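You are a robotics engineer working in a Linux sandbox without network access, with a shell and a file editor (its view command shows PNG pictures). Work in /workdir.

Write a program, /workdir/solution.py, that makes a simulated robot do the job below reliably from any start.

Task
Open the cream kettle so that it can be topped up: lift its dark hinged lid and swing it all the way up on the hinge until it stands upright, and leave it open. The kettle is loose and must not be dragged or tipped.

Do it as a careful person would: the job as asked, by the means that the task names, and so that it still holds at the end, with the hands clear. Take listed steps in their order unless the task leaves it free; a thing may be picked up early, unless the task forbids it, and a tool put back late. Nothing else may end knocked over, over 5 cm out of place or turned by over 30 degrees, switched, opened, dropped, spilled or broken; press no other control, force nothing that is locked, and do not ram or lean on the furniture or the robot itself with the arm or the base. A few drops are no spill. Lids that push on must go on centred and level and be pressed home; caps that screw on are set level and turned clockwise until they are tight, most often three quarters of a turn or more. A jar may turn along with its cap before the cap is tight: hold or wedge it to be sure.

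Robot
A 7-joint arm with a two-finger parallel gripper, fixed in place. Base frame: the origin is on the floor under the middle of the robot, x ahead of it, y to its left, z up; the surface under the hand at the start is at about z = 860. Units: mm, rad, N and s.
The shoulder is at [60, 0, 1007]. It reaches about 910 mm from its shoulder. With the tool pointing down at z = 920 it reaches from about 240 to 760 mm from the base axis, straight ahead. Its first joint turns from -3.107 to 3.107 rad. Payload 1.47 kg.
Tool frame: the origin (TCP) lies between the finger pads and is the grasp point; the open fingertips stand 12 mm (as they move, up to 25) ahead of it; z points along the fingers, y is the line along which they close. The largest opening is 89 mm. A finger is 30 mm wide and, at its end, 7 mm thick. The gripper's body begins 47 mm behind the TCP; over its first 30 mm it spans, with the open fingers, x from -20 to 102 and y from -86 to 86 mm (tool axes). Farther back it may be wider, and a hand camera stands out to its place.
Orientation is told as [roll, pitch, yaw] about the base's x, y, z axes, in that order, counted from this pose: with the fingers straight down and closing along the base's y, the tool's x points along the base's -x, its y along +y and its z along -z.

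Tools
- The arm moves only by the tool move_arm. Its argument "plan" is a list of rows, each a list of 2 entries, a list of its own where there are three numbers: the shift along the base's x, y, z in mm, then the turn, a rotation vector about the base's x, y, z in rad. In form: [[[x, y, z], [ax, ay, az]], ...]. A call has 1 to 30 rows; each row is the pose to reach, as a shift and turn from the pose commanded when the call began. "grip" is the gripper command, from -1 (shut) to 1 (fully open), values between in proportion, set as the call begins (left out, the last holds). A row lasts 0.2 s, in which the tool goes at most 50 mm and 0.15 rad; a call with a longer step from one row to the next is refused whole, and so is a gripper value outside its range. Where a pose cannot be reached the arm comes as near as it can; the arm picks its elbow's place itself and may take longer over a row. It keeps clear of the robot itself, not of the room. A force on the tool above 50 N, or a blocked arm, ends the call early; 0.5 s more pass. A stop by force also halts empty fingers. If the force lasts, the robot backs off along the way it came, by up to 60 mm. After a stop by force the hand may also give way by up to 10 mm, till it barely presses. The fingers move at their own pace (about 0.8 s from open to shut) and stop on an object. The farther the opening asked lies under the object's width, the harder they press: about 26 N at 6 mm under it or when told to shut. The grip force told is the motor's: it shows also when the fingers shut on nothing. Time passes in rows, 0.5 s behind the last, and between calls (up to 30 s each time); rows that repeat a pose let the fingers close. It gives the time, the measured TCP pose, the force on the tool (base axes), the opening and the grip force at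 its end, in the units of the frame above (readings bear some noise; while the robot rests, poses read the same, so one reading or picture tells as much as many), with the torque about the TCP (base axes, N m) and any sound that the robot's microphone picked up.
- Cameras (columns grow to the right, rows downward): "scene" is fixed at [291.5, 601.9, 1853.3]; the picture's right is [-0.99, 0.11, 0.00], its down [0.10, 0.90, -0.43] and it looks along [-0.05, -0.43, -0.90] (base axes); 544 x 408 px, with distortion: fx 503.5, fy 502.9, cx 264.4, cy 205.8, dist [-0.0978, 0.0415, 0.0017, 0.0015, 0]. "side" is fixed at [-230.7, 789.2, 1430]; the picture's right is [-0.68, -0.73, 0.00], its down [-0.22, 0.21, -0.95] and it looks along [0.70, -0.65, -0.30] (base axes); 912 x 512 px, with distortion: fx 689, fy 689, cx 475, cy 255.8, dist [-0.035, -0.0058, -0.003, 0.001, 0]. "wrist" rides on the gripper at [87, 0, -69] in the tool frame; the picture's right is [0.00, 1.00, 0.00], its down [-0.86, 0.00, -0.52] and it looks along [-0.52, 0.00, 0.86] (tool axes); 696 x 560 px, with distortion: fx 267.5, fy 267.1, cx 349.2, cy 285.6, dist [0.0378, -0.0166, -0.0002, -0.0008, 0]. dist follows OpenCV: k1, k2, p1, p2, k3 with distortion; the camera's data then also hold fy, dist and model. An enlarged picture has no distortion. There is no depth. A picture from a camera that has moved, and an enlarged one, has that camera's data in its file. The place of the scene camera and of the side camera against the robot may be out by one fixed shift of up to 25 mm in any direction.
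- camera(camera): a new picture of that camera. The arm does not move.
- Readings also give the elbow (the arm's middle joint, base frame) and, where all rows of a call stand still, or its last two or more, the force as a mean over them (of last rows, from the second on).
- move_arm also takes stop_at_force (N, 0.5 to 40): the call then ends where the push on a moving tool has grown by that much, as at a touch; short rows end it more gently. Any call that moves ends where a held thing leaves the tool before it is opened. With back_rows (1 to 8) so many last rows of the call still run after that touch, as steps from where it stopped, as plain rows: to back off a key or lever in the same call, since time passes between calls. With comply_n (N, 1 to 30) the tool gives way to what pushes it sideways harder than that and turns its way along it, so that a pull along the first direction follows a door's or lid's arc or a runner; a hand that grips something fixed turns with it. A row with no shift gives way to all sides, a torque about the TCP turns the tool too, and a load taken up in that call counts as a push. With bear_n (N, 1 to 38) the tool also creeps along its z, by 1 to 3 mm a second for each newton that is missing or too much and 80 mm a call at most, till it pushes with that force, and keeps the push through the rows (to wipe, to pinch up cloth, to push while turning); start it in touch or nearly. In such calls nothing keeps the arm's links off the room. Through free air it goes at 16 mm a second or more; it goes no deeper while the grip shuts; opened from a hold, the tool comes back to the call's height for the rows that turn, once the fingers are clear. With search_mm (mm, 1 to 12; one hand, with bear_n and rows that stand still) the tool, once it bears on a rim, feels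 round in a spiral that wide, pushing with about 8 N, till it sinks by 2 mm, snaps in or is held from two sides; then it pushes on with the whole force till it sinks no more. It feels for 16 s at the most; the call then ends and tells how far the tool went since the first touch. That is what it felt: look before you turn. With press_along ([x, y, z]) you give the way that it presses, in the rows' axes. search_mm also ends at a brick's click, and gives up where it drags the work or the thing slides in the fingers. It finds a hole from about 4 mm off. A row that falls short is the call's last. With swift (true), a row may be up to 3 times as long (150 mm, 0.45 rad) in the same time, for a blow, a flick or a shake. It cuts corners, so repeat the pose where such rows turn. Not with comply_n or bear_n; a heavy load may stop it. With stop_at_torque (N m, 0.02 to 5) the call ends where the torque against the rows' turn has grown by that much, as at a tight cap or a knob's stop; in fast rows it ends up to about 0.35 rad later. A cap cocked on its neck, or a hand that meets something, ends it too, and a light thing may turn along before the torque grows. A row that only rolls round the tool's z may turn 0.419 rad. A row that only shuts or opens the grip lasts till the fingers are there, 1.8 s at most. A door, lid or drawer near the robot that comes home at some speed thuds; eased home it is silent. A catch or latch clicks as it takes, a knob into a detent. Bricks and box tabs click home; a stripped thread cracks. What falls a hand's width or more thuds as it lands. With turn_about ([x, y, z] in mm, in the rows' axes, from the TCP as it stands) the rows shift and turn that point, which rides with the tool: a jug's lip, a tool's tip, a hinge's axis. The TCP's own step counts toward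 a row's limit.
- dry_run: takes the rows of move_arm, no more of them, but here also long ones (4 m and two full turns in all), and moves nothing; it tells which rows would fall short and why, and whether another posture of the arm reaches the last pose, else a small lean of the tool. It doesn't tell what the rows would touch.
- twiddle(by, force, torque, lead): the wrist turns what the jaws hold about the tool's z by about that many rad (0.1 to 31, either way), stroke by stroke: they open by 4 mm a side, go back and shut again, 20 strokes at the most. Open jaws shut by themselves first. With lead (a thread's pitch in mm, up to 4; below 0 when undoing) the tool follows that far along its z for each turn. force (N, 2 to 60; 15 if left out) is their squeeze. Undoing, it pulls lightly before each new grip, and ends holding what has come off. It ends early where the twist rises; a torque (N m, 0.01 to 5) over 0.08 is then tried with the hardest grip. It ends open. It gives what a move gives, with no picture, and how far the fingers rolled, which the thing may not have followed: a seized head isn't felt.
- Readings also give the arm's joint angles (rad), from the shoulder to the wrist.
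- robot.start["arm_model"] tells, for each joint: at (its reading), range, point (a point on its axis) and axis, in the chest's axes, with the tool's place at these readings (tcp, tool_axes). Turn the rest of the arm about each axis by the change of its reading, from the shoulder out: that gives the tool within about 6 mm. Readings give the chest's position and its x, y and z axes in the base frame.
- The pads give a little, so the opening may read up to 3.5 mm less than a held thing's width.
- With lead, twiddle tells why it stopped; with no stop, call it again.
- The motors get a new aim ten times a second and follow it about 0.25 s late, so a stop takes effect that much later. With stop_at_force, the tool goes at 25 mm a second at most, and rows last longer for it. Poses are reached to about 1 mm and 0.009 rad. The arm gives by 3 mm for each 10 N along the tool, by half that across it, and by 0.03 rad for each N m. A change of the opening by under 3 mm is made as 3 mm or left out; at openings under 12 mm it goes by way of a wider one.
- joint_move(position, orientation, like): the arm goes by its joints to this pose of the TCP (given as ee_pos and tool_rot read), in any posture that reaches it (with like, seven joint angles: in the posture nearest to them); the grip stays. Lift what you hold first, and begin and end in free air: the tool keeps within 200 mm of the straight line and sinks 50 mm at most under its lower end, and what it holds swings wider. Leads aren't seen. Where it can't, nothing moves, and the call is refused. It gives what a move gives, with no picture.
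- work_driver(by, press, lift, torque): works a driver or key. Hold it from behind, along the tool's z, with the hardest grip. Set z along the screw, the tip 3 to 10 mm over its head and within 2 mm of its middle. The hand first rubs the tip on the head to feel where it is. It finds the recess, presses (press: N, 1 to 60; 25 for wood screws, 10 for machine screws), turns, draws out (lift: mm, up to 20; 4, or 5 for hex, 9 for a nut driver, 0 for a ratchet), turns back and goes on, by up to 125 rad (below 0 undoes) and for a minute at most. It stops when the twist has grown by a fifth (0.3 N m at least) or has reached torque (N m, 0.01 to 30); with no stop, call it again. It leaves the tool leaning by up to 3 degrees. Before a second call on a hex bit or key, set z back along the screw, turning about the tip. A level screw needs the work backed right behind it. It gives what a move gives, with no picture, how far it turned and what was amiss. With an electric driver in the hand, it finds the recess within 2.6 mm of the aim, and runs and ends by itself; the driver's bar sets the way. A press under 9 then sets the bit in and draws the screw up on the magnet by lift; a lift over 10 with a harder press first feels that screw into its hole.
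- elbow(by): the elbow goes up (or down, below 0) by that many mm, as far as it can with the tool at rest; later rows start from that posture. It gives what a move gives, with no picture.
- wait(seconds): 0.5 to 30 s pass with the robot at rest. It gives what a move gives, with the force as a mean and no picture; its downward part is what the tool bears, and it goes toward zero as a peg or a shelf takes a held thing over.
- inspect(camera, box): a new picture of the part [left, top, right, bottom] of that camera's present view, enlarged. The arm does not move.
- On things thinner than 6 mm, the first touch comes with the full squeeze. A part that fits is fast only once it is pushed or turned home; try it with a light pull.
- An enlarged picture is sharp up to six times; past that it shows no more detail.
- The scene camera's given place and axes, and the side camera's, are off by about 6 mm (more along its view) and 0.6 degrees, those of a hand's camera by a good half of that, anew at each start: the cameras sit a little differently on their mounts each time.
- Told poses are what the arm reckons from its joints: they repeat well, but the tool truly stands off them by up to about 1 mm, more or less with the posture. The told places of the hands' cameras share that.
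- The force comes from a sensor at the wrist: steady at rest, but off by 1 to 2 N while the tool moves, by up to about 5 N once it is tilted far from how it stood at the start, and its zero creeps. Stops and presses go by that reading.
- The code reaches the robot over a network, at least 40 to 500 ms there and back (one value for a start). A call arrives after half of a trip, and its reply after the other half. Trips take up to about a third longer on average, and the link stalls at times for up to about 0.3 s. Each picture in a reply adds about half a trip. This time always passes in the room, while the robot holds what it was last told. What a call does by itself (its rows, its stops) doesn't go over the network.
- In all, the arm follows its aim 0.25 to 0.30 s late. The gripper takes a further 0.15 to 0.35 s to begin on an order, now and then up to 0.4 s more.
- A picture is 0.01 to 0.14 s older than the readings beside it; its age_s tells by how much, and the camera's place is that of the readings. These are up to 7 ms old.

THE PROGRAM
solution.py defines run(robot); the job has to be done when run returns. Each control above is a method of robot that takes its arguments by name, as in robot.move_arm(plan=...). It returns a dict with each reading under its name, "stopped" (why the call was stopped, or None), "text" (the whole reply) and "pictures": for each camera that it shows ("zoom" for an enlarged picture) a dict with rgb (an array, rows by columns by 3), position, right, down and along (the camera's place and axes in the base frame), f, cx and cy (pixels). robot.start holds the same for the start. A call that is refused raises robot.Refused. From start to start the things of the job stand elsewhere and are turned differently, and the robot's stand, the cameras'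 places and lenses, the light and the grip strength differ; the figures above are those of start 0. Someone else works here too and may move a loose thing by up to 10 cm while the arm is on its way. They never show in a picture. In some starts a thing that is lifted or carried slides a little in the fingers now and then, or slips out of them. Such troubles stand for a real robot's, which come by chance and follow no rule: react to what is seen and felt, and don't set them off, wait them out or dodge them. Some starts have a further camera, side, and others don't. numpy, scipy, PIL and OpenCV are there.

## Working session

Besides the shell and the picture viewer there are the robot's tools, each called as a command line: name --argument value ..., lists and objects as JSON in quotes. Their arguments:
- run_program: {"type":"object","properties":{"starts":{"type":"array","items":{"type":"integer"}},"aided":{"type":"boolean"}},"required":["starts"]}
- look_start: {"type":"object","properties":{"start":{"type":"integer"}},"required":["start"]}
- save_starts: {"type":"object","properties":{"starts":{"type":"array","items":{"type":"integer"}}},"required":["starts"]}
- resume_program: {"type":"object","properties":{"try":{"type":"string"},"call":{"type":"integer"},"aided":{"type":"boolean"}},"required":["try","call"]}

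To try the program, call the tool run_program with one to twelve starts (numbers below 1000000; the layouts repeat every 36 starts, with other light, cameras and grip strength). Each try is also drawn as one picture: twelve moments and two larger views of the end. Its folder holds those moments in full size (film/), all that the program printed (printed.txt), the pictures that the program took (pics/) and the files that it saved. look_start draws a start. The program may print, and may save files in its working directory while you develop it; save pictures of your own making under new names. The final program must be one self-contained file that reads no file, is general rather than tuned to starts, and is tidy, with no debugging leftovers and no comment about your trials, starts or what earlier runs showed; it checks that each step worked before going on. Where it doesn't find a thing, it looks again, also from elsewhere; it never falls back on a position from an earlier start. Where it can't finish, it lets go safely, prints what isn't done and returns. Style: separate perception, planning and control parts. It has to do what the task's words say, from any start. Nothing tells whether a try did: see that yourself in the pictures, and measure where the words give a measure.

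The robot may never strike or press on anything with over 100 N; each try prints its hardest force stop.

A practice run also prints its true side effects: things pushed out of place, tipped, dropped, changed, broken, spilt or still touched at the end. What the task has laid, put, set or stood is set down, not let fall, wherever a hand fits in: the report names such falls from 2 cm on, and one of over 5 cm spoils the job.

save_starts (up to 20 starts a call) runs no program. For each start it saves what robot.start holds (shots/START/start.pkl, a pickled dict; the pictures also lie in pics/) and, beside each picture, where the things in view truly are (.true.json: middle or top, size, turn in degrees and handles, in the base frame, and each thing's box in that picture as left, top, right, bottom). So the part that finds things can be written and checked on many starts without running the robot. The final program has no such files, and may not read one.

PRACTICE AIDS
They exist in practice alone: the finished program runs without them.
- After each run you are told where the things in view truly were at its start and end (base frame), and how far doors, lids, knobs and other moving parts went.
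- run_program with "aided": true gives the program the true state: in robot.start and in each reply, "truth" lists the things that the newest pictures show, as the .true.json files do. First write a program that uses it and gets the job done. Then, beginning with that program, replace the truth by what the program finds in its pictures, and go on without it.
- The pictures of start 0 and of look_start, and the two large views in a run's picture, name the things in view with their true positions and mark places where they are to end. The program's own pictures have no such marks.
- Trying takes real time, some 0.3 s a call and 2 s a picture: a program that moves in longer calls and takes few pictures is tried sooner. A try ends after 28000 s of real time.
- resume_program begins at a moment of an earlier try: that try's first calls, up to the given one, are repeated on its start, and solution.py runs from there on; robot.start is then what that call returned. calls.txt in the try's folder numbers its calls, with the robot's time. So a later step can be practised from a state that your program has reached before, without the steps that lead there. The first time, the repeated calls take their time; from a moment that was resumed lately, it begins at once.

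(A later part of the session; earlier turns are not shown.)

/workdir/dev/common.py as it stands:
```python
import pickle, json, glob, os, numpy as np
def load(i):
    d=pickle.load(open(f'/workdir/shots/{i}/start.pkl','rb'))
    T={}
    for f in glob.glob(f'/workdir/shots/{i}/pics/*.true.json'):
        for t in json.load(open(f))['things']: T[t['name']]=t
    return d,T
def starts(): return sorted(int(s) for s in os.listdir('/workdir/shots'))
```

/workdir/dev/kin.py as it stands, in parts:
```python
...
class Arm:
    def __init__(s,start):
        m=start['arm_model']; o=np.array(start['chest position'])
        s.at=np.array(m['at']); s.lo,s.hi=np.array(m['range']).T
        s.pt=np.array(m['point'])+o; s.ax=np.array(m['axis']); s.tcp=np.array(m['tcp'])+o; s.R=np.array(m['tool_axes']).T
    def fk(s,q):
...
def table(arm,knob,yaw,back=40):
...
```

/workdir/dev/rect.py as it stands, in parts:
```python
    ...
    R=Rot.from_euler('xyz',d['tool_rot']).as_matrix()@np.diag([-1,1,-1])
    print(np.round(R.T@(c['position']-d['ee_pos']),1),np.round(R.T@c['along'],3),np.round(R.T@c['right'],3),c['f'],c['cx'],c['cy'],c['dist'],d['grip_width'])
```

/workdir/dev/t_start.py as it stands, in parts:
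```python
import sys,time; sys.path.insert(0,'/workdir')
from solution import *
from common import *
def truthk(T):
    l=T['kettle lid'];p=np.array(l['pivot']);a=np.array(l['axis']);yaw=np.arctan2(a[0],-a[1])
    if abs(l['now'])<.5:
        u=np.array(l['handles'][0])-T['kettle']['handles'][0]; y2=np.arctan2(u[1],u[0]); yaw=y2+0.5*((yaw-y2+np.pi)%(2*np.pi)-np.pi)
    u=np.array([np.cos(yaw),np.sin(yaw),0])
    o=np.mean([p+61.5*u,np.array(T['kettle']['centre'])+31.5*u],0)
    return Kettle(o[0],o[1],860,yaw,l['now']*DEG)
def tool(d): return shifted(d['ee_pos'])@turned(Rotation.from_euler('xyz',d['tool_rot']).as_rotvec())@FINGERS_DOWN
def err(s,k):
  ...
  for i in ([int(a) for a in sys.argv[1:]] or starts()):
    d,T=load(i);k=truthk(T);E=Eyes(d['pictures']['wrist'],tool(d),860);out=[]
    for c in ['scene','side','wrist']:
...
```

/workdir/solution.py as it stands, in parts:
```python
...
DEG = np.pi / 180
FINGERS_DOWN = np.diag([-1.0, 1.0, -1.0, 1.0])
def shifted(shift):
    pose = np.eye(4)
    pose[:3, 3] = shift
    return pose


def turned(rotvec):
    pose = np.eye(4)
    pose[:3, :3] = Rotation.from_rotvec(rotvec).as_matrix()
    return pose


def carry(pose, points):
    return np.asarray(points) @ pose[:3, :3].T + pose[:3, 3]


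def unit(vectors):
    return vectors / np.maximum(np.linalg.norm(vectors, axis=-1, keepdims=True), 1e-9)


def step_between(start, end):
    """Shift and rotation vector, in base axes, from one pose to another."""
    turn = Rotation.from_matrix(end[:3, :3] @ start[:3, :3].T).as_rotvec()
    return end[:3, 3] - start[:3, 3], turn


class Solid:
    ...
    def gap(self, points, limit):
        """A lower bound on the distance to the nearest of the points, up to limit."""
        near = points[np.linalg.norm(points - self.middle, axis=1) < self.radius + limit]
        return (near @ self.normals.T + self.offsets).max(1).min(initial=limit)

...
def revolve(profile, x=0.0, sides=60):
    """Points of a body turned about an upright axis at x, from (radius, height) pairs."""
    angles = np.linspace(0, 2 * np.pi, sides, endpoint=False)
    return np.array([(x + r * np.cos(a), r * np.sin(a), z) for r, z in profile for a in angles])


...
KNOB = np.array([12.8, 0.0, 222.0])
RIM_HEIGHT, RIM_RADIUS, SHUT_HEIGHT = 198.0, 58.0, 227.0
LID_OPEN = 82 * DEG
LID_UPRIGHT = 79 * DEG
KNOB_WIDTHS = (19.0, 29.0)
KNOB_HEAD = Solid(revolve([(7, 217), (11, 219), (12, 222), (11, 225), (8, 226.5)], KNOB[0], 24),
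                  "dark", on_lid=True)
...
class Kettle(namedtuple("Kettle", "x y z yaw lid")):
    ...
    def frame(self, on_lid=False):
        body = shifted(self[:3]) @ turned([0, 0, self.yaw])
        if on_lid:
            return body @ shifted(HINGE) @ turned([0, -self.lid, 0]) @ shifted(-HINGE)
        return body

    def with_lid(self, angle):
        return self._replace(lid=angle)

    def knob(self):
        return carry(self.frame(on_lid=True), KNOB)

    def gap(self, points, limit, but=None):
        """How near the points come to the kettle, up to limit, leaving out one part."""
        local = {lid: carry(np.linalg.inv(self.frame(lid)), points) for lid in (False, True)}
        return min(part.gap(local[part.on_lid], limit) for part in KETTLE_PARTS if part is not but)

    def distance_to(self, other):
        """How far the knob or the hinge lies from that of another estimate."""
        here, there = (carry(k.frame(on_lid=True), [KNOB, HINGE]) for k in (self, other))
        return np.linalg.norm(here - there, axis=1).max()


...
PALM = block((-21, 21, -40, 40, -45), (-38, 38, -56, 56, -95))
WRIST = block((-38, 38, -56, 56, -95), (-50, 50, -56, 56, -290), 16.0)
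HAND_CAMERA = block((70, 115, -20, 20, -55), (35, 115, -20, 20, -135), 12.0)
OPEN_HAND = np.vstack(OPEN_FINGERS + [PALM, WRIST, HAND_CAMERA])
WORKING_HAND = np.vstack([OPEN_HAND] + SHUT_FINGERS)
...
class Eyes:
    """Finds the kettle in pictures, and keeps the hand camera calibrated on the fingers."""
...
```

```bash
cd /workdir; cat >> solution.py <<'E'


# =============================================================================
# Planning
# =============================================================================

STAND_OFF = 50.0
OVERSWING = 3 * DEG
LENGTH_SCALE = 300.0
JOINT_MARGIN = 0.12

Plan = namedtuple("Plan", "grasp lookout joints")


class Grasp(namedtuple("Grasp", "azimuth tilt_shut tilt_open")):
    """A hold on the knob: the side the hand leans to, and its lean from the lid's normal.

    With equal tilts the hand turns with the lid. With unequal ones the fingers
    close along the hinge, and the knob swivels between the pads on the way.
    """

    def pose(self, kettle, back=0.0):
        """The knob sits near the pads' lowest corner, so that this clears the lid."""
        tilt = self.tilt_shut + (self.tilt_open - self.tilt_shut) * kettle.lid / LID_OPEN
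        to_tcp = [7.0 * np.sign(self.tilt_shut + self.tilt_open), 0.0, -17.0 - back]
        return (kettle.frame(on_lid=True) @ shifted(KNOB) @ turned([0, 0, self.azimuth])
                @ turned([0, tilt, 0]) @ FINGERS_DOWN @ shifted(to_tcp))

    def swing(self, kettle, angle):
        """Poses that take the lid from where it is to the angle."""
        steps = int(abs(angle - kettle.lid) / (3 * DEG)) + 1
        return [self.pose(kettle.with_lid(a)) for a in np.linspace(kettle.lid, angle, steps + 1)[1:]]


def all_grasps():
    tilts = (-24, -12, 0, 12, 24, 36, 48, 60, 70, 80, 90, 100)
    rigid = [(azimuth, tilt, tilt) for azimuth in range(-180, 180, 15) for tilt in tilts]
    from_spout = [(0, shut, end) for shut in (12, 36, 60) for end in (60, 80, 92, 104) if end > shut]
    from_handle = [(180, shut, end) for shut in (24, 36, 48, 60) for end in (-10, 5)]
    return [Grasp(*np.multiply(angles, DEG)) for angles in rigid + from_spout + from_handle]


def stages(kettle, count=7):
    """The job as (kettle, hand's distance from the knob): approach, swing, withdrawal."""
    angles = np.linspace(kettle.lid, LID_OPEN + OVERSWING, count)
    return ([(kettle, STAND_OFF)] + [(kettle.with_lid(a), 0.0) for a in angles]
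            + [(kettle.with_lid(LID_OPEN), STAND_OFF)])


class Kinematics:
    """The arm's joints and links; each method takes many postures at once."""

    def __init__(self, start):
        model = start["arm_model"]
        chest = shifted(start["chest position"])
        chest[:3, :3] = np.transpose(start["chest axes"])
        self.rest = np.array(model["at"])
        self.lowest, self.highest = np.transpose(model["range"])
        self.points, self.tcp = carry(chest, model["point"]), carry(chest, model["tcp"])
        self.axes = np.array(model["axis"]) @ chest[:3, :3].T
        self.tool_axes = chest[:3, :3] @ np.transpose(model["tool_axes"])
        self.shoulder = self.points[0]

    def forward(self, joints):
        """Tool poses, and each joint's place and axis."""
        turn, shift = np.tile(np.eye(3), (len(joints), 1, 1)), np.zeros((len(joints), 3))
        places, axes = [], []
        for point, axis, angles in zip(self.points, self.axes, (joints - self.rest).T):
            places.append(turn @ point + shift)
            axes.append(turn @ axis)
            turn = turn @ Rotation.from_rotvec(np.outer(angles, axis)).as_matrix()
            shift = places[-1] - turn @ point
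        poses = np.tile(np.eye(4), (len(joints), 1, 1))
        poses[:, :3, :3], poses[:, :3, 3] = turn @ self.tool_axes, turn @ self.tcp + shift
        return poses, np.stack(places, 1), np.stack(axes, 1)

    def solve(self, joints, targets, rounds):
        """Postures for the targets, and how freely each can move: 0 where out of reach."""
        for _ in range(rounds):
            poses, places, axes = self.forward(joints)
            turns = Rotation.from_matrix(targets[:, :3, :3] @ poses[:, :3, :3].swapaxes(1, 2))
            error = np.hstack([(targets - poses)[:, :3, 3] / LENGTH_SCALE, turns.as_rotvec()])
            levers = np.cross(axes, poses[:, None, :3, 3] - places) / LENGTH_SCALE
            effect = np.concatenate([levers, axes], axis=2)
            damped = effect.swapaxes(1, 2) @ effect + 0.002 * np.eye(6)
            step = (effect @ np.linalg.solve(damped, error[..., None]))[..., 0]
            step /= np.maximum(1, np.abs(step).max(1, keepdims=True) / 0.3)
            joints = np.clip(joints + step, self.lowest + JOINT_MARGIN, self.highest - JOINT_MARGIN)
        reached = np.linalg.norm(error, axis=1) * LENGTH_SCALE < 1.0
        return joints, reached * np.linalg.svd(effect, compute_uv=False)[:, -1]

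    def link_points(self, joints):
        """Points along the middle of the links, from the elbow to the hand."""
        places = self.forward(joints)[1][:, 3:]
        return np.linspace(places[:, :-1], places[:, 1:], 8).reshape(-1, 3)


class Planner:
    """Chooses how to take the knob, and how to get to it and away again."""

    def __init__(self, start):
        self.arm = Kinematics(start)

    def plans(self, kettle, joints):
        """Plans that reach and keep clear through the whole job, best first."""
        job = stages(kettle)
        grasps, postures, freedom = self.follow_job(job)
        costs = self.costs(kettle, joints, grasps, postures, freedom)
        for i in np.argsort(costs):
            if freedom[i] > 0.04 and self.job_is_clear(job, grasps[i], postures[i]):
                lookout = self.lookout(kettle, grasps[i], joints, postures[i, 0])
                if lookout:
                    yield Plan(grasps[i], *lookout)

    def follow_job(self, job):
        """Postures through the job for every grasp, from several seeds each."""
        wrists = list(product((1.5, -0.5), (-2.2, 0.0, 2.2)))
        grasps = all_grasps()
        targets = np.array([[grasp.pose(*stage) for grasp in grasps] * len(wrists) for stage in job])
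        joints = np.repeat([(0, 0.2, 0, 1.3, 0) + wrist for wrist in wrists], len(grasps), axis=0)
        toward = (targets[0] @ [0, 0, -250, 1])[:, :3] - self.arm.shoulder
        joints[:, 0] = np.arctan2(toward[:, 1], toward[:, 0])
        joints, freedom = self.arm.solve(joints, targets[0], 25)
        postures = []
        for stage_targets in targets:
            joints, stage_freedom = self.arm.solve(joints, stage_targets, 8)
            freedom = np.minimum(freedom, stage_freedom)
            postures.append(joints)
        return grasps * len(wrists), np.stack(postures, 1), freedom

    def costs(self, kettle, joints, grasps, postures, freedom):
        """Favour a supple arm, a wrist well above the table's other things and an easy hold."""
        wrists = self.arm.forward(postures.reshape(-1, 7))[1][:, 5].reshape(len(grasps), -1, 3)
        beyond = (np.linalg.norm((wrists - self.arm.shoulder)[..., :2], axis=2)
                  - np.linalg.norm((kettle.knob() - self.arm.shoulder)[:2]))
        low = np.maximum(kettle.z + 420 - wrists[..., 2], 0) / 200
        exposure = (low ** 2 * (0.4 + np.clip(1 + beyond / 200, 0, 2))).max(1)
        to_limit = np.minimum(postures - self.arm.lowest, self.arm.highest - postures).min((1, 2))
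        _, tilt_shut, tilt_open = np.transpose(grasps)
        return (12 * np.maximum(0.25 - freedom, 0) + exposure + 2 * np.maximum(0.5 - to_limit, 0)
                + 0.5 * np.abs(np.diff(postures, axis=1)).max((1, 2))
                + 0.5 * np.abs(tilt_shut - 30 * DEG) + 0.8 * np.abs(tilt_open - tilt_shut)
                + 0.03 * np.abs(postures[:, 0] - joints).max(1))

    def job_is_clear(self, job, grasp, postures):
        links = self.arm.link_points(postures)
        if links[:, 2].min() < job[0][0].z + 130:
            return False
        for (kettle, back), joints in zip(job, postures):
            pose = grasp.pose(kettle, back)
            for points, room in [(carry(pose, WORKING_HAND), 2.5), (carry(pose, PALM), 6.0),
                                 (carry(pose, np.vstack([WRIST, HAND_CAMERA])), 12.0),
                                 (self.arm.link_points(joints[None]), 85.0)]:
                if kettle.gap(points, room, but=KNOB_HEAD) < room:
                    return False
        return True

    def lookout(self, kettle, grasp, joints_now, joints_near):
        """A pose and posture to look from, with the whole hand higher than the shut kettle."""
        inward = unit((self.arm.shoulder - kettle.knob()) * [1, 1, 0])
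        for headroom, nearer in product((30, 70, 110), (0, 60, 120, 180)):
            pose = grasp.pose(kettle, STAND_OFF + 15)
            rise = max(0, kettle.z + SHUT_HEIGHT + headroom - carry(pose, OPEN_HAND)[:, 2].min())
            pose = shifted(nearer * inward + [0, 0, rise]) @ pose
            joints, freedom = self.arm.solve(joints_near[None], pose[None], 12)
            if freedom[0] > 0.06 and self.way_is_clear(kettle, joints_now, joints[0]):
                return pose, joints[0]
        return None

    def way_is_clear(self, kettle, first, last):
        """Whether a joint move stays high and off the kettle."""
        postures = np.linspace(first, last, 25)
        hands = [carry(pose, OPEN_HAND) for pose in self.arm.forward(postures)[0]]
        floor = min(kettle.z + SHUT_HEIGHT + 20, hands[0][:, 2].min() - 5)
        return (min(hand[:, 2].min() for hand in hands) >= floor
                and all(kettle.gap(hand, 20.0) >= 20.0 for hand in hands)
                and kettle.gap(self.arm.link_points(postures), 90.0) >= 90.0)

    def ways_out(self, kettle, pose):
        """Ends of straight moves that take the hand well away from the kettle, best first."""
        hand = carry(pose, OPEN_HAND)
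        room = kettle.gap(hand, 22.0) - 2
        moves = np.vstack([revolve([(130, 10), (110, 60), (60, 100), (60, 10), (45, 45)], sides=8),
                           [0, 0, 110], [0, 0, 50]])
        moves = sorted(moves, key=lambda move: -kettle.gap(hand + move, 110.0) - 0.4 * move[2])
        for move in moves:
            if all(kettle.gap(hand + s * move, room) >= room for s in np.linspace(0.1, 1, 10)):
                yield shifted(move) @ pose

    def survey_poses(self, table_height):
        """High poses near the robot, from which the hand camera looks out over the table."""
        foot = shifted([*self.arm.shoulder[:2], table_height])
        return [foot @ turned([0, 0, bearing * DEG]) @ shifted([380, 0, 450])
                @ turned([0, -25 * DEG, 0]) @ turned([0, 0, -35 * DEG]) @ FINGERS_DOWN
                for bearing in (60, 10, 100, -40)]


# =============================================================================
# Control
# =============================================================================

TABLE_HEIGHT = 860.0
ATTEMPTS = 8


class Setback(Exception):
    """A step did not work out; the job is taken up again from a fresh look."""


def tool_pose(reading):
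    turn = Rotation.from_euler("xyz", reading["tool_rot"]).as_rotvec()
    return shifted(reading["ee_pos"]) @ turned(turn) @ FINGERS_DOWN


class Hand:
    """Moves the tool through poses in the base frame and checks that it arrives."""

    def __init__(self, robot):
        self.robot = robot
        self.reading = robot.start
        self.pose = tool_pose(robot.start)

    def joints(self):
        return np.array(self.reading["joint angles"])

    def force(self):
        return np.array(self.reading.get("mean force", self.reading["force"]))

    def rows(self, poses):
        return [[part.tolist() for part in step_between(self.pose, pose)] for pose in poses]

    def can_reach(self, poses):
        return "would fall short" not in self.robot.dry_run(plan=self.rows(poses))["text"]

    def follow(self, poses, pace=20.0, rest=0, **options):
        """Go straight from pose to pose, pace mm a row, and stand still for rest rows."""
        path = []
        for start, end in zip([self.pose] + poses, poses):
            shift, turn = step_between(start, end)
            count = int(max(np.linalg.norm(shift) / pace, np.linalg.norm(turn) / 0.1)) + 1
            for share in np.arange(1, count + 1) / count:
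                path.append(shifted(start[:3, 3] + share * shift) @ turned(share * turn)
                            @ shifted(-start[:3, 3]) @ start)
        path += [path[-1]] * rest
        for first in range(0, len(path), 30):
            part = path[first:first + 30]
            self.confirm(self.robot.move_arm(plan=self.rows(part), **options), part[-1])

    def travel(self, pose, **options):
        angles = Rotation.from_matrix((pose @ FINGERS_DOWN)[:3, :3]).as_euler("xyz")
        self.confirm(self.robot.joint_move(position=pose[:3, 3].tolist(),
                                           orientation=angles.tolist(), **options), pose)
        self.reading = self.robot.wait(seconds=0.5)

    def set_grip(self, grip):
        self.reading = self.robot.move_arm(plan=self.rows([self.pose] * 4), grip=grip)

    def open(self):
        for _ in range(3):
            if self.reading["grip_width"] > 87:
                return
            self.set_grip(1.0)
        raise Setback("the fingers do not open")

    def confirm(self, reading, target):
        self.reading, self.pose = reading, target
        shift, turn = step_between(tool_pose(reading), target)
        if reading["stopped"] or np.linalg.norm(shift) > 6 or np.linalg.norm(turn) > 0.06:
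            self.pose = tool_pose(reading)
            raise Setback(reading["stopped"] or "the arm fell short of its pose")


class LidOpener:
    """Carries out the job step by step."""

    def __init__(self, robot):
        self.robot = robot
        self.hand = Hand(robot)
        self.planner = Planner(robot.start)
        self.eyes = Eyes(robot.start["pictures"]["wrist"], self.hand.pose, TABLE_HEIGHT)
        self.room_cameras = [name for name in ("scene", "side") if name in robot.start["pictures"]]
        self.kettle = None
        self.at_kettle = False
        self.unusable = []

    def run(self):
        """True once the lid is seen upright with the hand clear of it."""
        for attempt in range(ATTEMPTS + 1):
            self.locate()
            if self.kettle.lid >= LID_UPRIGHT:
                return True
            if attempt < ATTEMPTS:
                try:
                    grasp = self.go_to_lookout()
                    self.take_knob(grasp)
                    self.raise_lid(grasp)
                except (Setback, self.robot.Refused) as trouble:
                    print(f"Starting over: {trouble}")
                self.let_go()
        return False

    def look(self, camera):
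        """Update the kettle from a new picture; False if that does not show it."""
        view = self.eyes.view(camera, self.robot.camera(camera=camera)["pictures"][camera])
        sighting = self.eyes.find(view, self.kettle)
        if view.tool is not None:
            self.hand.pose = view.tool
        if sighting:
            self.kettle = sighting.kettle
        return sighting is not None

    def locate(self):
        """Find the kettle with any camera, moving the arm for other views if need be."""
        cameras = ["wrist"] + self.room_cameras
        if any(map(self.look, cameras)):
            return
        self.kettle = None
        for pose in self.planner.survey_poses(TABLE_HEIGHT):
            try:
                self.hand.travel(pose)
            except self.robot.Refused:
                continue
            if any(map(self.look, cameras)):
                return
        raise Setback("the kettle is not to be seen")

    def look_closely(self, tolerance):
        before = self.kettle
        if not self.look("wrist"):
            raise Setback("the hand camera does not show the kettle")
        if self.kettle.distance_to(before) > tolerance:
            raise Setback("the kettle is not where it was last seen")

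    def go_to_lookout(self):
        """Go above the kettle, in a posture from which the whole job is in reach."""
        for plan in self.planner.plans(self.kettle, self.hand.joints()):
            if plan.grasp in self.unusable:
                continue
            try:
                self.hand.travel(plan.lookout, like=plan.joints.tolist())
            except self.robot.Refused:
                continue
            self.look_closely(tolerance=35.0)
            if self.hand.can_reach([plan.grasp.pose(*stage) for stage in stages(self.kettle, 18)]):
                return plan.grasp
            self.unusable.append(plan.grasp)
            raise Setback("the arm cannot follow the lid from this posture")
        raise Setback("no hold on the knob is in reach")

    def take_knob(self, grasp):
        self.hand.follow([grasp.pose(self.kettle, STAND_OFF)], stop_at_force=5)
        self.at_kettle = True
        self.hand.follow([grasp.pose(self.kettle, 25.0)], rest=1, stop_at_force=4)
        self.look_closely(tolerance=10.0)
        self.hand.follow([grasp.pose(self.kettle)], pace=4.0, rest=1, stop_at_force=4)
        self.look_closely(tolerance=5.0)
        self.hand.follow([grasp.pose(self.kettle)], rest=1)
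        self.hand.set_grip(-1.0)
        self.check_hold()

    def holds_knob(self):
        return KNOB_WIDTHS[0] < self.hand.reading["grip_width"] < KNOB_WIDTHS[1]

    def check_hold(self):
        if not self.holds_knob():
            raise Setback("the knob is not between the fingers")

    def swing(self, grasp, angle, **options):
        self.hand.follow(grasp.swing(self.kettle, angle), rest=4, **options)
        self.kettle = self.kettle.with_lid(angle)
        self.check_hold()

    def raise_lid(self, grasp):
        """Swing the lid up, and feel for its stop in small steps: little force tips the kettle."""
        if self.kettle.lid < 8 * DEG:
            self.swing(grasp, 8 * DEG, pace=1.5, stop_at_force=9)
        self.swing(grasp, LID_OPEN - OVERSWING, stop_at_force=15)
        to_spout = self.kettle.frame()[:3, 0]
        pushes = [self.hand.force() @ to_spout]
        while self.kettle.lid < LID_OPEN + OVERSWING - 0.5 * DEG:
            self.swing(grasp, self.kettle.lid + DEG)
            push = self.hand.force() @ to_spout
            if push > np.median(pushes) + 1.5:
                self.swing(grasp, self.kettle.lid - 0.5 * DEG)
                return
            pushes.append(push)

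    def let_go(self):
        """Open the fingers, back out along them, and move well away from the kettle."""
        self.hand.open()
        if not self.at_kettle:
            return
        for back in (STAND_OFF, STAND_OFF / 2):
            pose = self.hand.pose @ shifted([0, 0, -back])
            if self.hand.can_reach([pose]):
                self.hand.follow([pose], pace=10.0)
                break
        for pose in self.planner.ways_out(self.kettle, self.hand.pose):
            if self.hand.can_reach([pose]):
                self.hand.follow([pose], rest=1)
                break
        self.at_kettle = False


def run(robot):
    opener = LidOpener(robot)
    try:
        done = opener.run()
    except (Setback, robot.Refused) as trouble:
        print(f"Giving up: {trouble}")
        done = False
    print("The kettle's lid stands open." if done else "Not done: the kettle's lid is not seen open.")
E
cp solution.py dev/sol.py
cat > dev/harness.py <<'E'


# ---- development harness ----
import pickle as _pk, time as _t
_run=run
def run(robot):
    log=[]; looks=[]
    class P:
        start=robot.start; Refused=robot.Refused
        def __getattr__(s,n):
            def f(**kw):
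                try: r=getattr(robot,n)(**kw)
                except robot.Refused as e: print('REFUSED',n,e); raise
                log.append((n,kw,r))
                if n=='dry_run' and 'short' in r['text'] and len(kw['plan'])>1: print(r['text'][:300])
                return r
            return f
    _find=Eyes.find
    def find(self,view,expected=None):
        s=_find(self,view,expected); looks.append((len(log)-1,expected and tuple(expected),s and (tuple(s.kettle),)+tuple(s[1:])))
        print(' look',log[-1][1].get('camera') if log else 'start','None' if s is None else '%.1f %.1f %.1f yaw %.1f lid %.1f n%d sh%.2f d%.1f'%(*s.kettle[:3],s.kettle.yaw/DEG,s.kettle.lid/DEG,*s[1:4]))
        return s
    Eyes.find=find
    _sw=LidOpener.swing; fs=[]
    def swing(self,grasp,angle,**kw):
        _sw(self,grasp,angle,**kw); fs.append('%.0f:%.1f,%.1f,%.1f'%(angle/DEG,*(self.hand.force()@self.kettle.frame()[:3,:3])))
    LidOpener.swing=swing
    _tk=LidOpener.take_knob
    def tk(self,grasp):
        print(' grasp',np.round(np.array(grasp)/DEG)); _tk(self,grasp); fs.append('grip:%.1f,%.1f,%.1f'%tuple(self.hand.force()@self.kettle.frame()[:3,:3]))
    LidOpener.take_knob=tk
    #EXTRA
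    try: _run(P())
    finally:
        print(' '.join(fs)); _pk.dump((robot.start,log,looks),open('log.pkl','wb'))
E
cd dev; sed -i 's/from solution import/from sol import/' t_start.py; cat > t_plan.py <<'E'
from t_start import *
for i in starts()[:24]:
    d,T=load(i);k=truthk(T);P=Planner(d);t=time.time()
    p=next(P.plans(k,np.array(d['joint angles'])),None)
    kn=k.knob();b=np.arctan2(kn[1],kn[0]-60)
    print(i,'r %.0f rel %.0f'%(np.hypot(kn[0]-60,kn[1]),((k.yaw-b)/DEG)%360-180),p and (np.round(np.array(p.grasp)/DEG),np.round(p.joints,1),np.round(p.lookout[:3,3]-kn)),'%.1fs'%(time.time()-t))
E
OMP_NUM_THREADS=1 python3 t_plan.py; cat sol.py harness.py > ../solution.py
```

```text
0 r 541 rel -97 (array([15., 24., 24.]), array([ 1.2,  0.3, -0.1,  1.2, -0.4,  1.7,  1.6]), array([-23.,  14.,  78.])) 1.0s
1 r 567 rel -84 (array([45., 36., 36.]), array([ 0.3, -0.1,  0.3,  1.8, -0.5,  1.1,  1.1]), array([-41.,  11.,  70.])) 1.0s
2 r 458 rel -82 (array([60., 36., 36.]), array([ 0. , -1. ,  0.7,  2.3,  0.7,  1.1, -0.1]), array([-33., -27.,  70.])) 1.0s
3 r 679 rel -160 (array([180.,  24.,   5.]), array([ 0.3,  0.4,  0.3,  1.2,  0.1,  1.2, -0.4]), array([-16., -22.,  78.])) 1.0s
4 r 570 rel -32 (array([75., 80., 80.]), array([ 0.4, -0.2,  0.1,  2.3,  1.6,  1.2, -2. ]), array([ 13., -78.,  56.])) 1.0s
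5 r 683 rel -87 (array([75., 36., 36.]), array([ 1. ,  0.1, -0.2,  1.6, -0.2,  0.8,  0.3]), array([-35., -25.,  70.])) 1.0s
6 r 542 rel -174 (array([ 75., -24., -24.]), array([0.5, 0.3, 0.1, 1.2, 0.4, 1.7, 1.5]), array([ 17., -21.,  78.])) 1.0s
7 r 660 rel 120 (array([-90.,  24.,  24.]), array([ 1. ,  0.3,  0.1,  1.2,  0.2,  1.3, -0.6]), array([  4., -27.,  78.])) 1.0s
8 r 640 rel -141 (array([150.,  24.,  24.]), array([ 1.7,  0.2, -0.7,  1.4,  0.3,  1.2, -0.3]), array([ -7., -26.,  78.])) 1.1s
9 r 684 rel -74 (array([90., 48., 48.]), array([ 0.8,  0. , -0. ,  1.9,  0.6,  0.5, -0.7]), array([-22., -52.,  60.])) 1.0s
10 r 782 rel -88 (array([90., 48., 48.]), array([ 1.2,  0.3, -0.3,  1.5,  0.2,  0.5, -0.2]), array([-30., -47.,  60.])) 1.0s
11 r 549 rel 151 (array([-180.,   12.,   12.]), array([ 1.1,  0.1, -0.1,  1.4, -0.1,  1.5,  0.6]), array([-9., -4., 82.])) 1.1s
12 r 624 rel 114 (array([-60.,  36.,  36.]), array([ 0.1,  0.2,  0.5,  1.4,  0.5,  1.3, -1.2]), array([  8., -42.,  70.])) 1.0s
13 r 591 rel -70 (array([90., 48., 48.]), array([ 0.7, -0.3,  0.1,  2.2,  0.7,  0.6, -0.9]), array([-17., -53.,  60.])) 1.0s
14 r 502 rel -7 (array([60., 90., 90.]), array([ 0.1, -0.2,  0. ,  2.3,  1.5,  1.6, -2.1]), array([ 17., -80.,  85.])) 1.1s
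15 r 411 rel 89 (array([ 0., 24., 24.]), array([ 0.6, -0.1, -0. ,  1.7,  0.4,  1.7, -1.8]), array([ 20., -18.,  78.])) 1.1s
16 r 647 rel 93 (array([-45.,  36.,  36.]), array([-0.4,  0.2,  0.1,  1.4,  0.5,  1.2, -1.2]), array([-29., -31.,  70.])) 1.1s
17 r 657 rel -164 (array([-165.,   24.,   24.]), array([ 0.9,  0.3,  0.2,  1.2,  0.2,  1.3, -0.6]), array([  3., -27.,  78.])) 1.1s
18 r 491 rel -2 (array([75., 90., 90.]), array([-0.2,  0.2,  0.1,  1.9,  1.4,  1.9, -2.1]), array([ 29., -77.,  85.])) 1.1s
19 r 618 rel -127 (array([75., 24., 24.]), array([ 0.8,  0.3, -0.1,  1.2, -0.3,  1.4,  1.1]), array([-25.,  10.,  78.])) 1.1s
20 r 480 rel 97 (array([-30.,  36.,  36.]), array([-0.2, -0.1,  0.6,  1.8,  0.7,  1.6, -1.7]), array([ 19., -38.,  70.])) 1.0s
21 r 610 rel -99 (array([30., 36., 36.]), array([ 0.9,  0.4, -0.2,  1.2, -0.6,  1.5,  1.5]), array([-32.,  28.,  70.])) 1.0s
22 r 641 rel 163 (array([180.,  36., -10.]), array([-0.5, -0.5,  1.4,  1.8,  0.5,  0.9,  0. ]), array([-30., -30.,  70.])) 1.0s
23 r 621 rel -175 (array([ 45., -24., -24.]), array([0.1, 0.3, 0.1, 1.2, 0.3, 1.4, 2.1]), array([-11., -25.,  78.])) 1.0s
```

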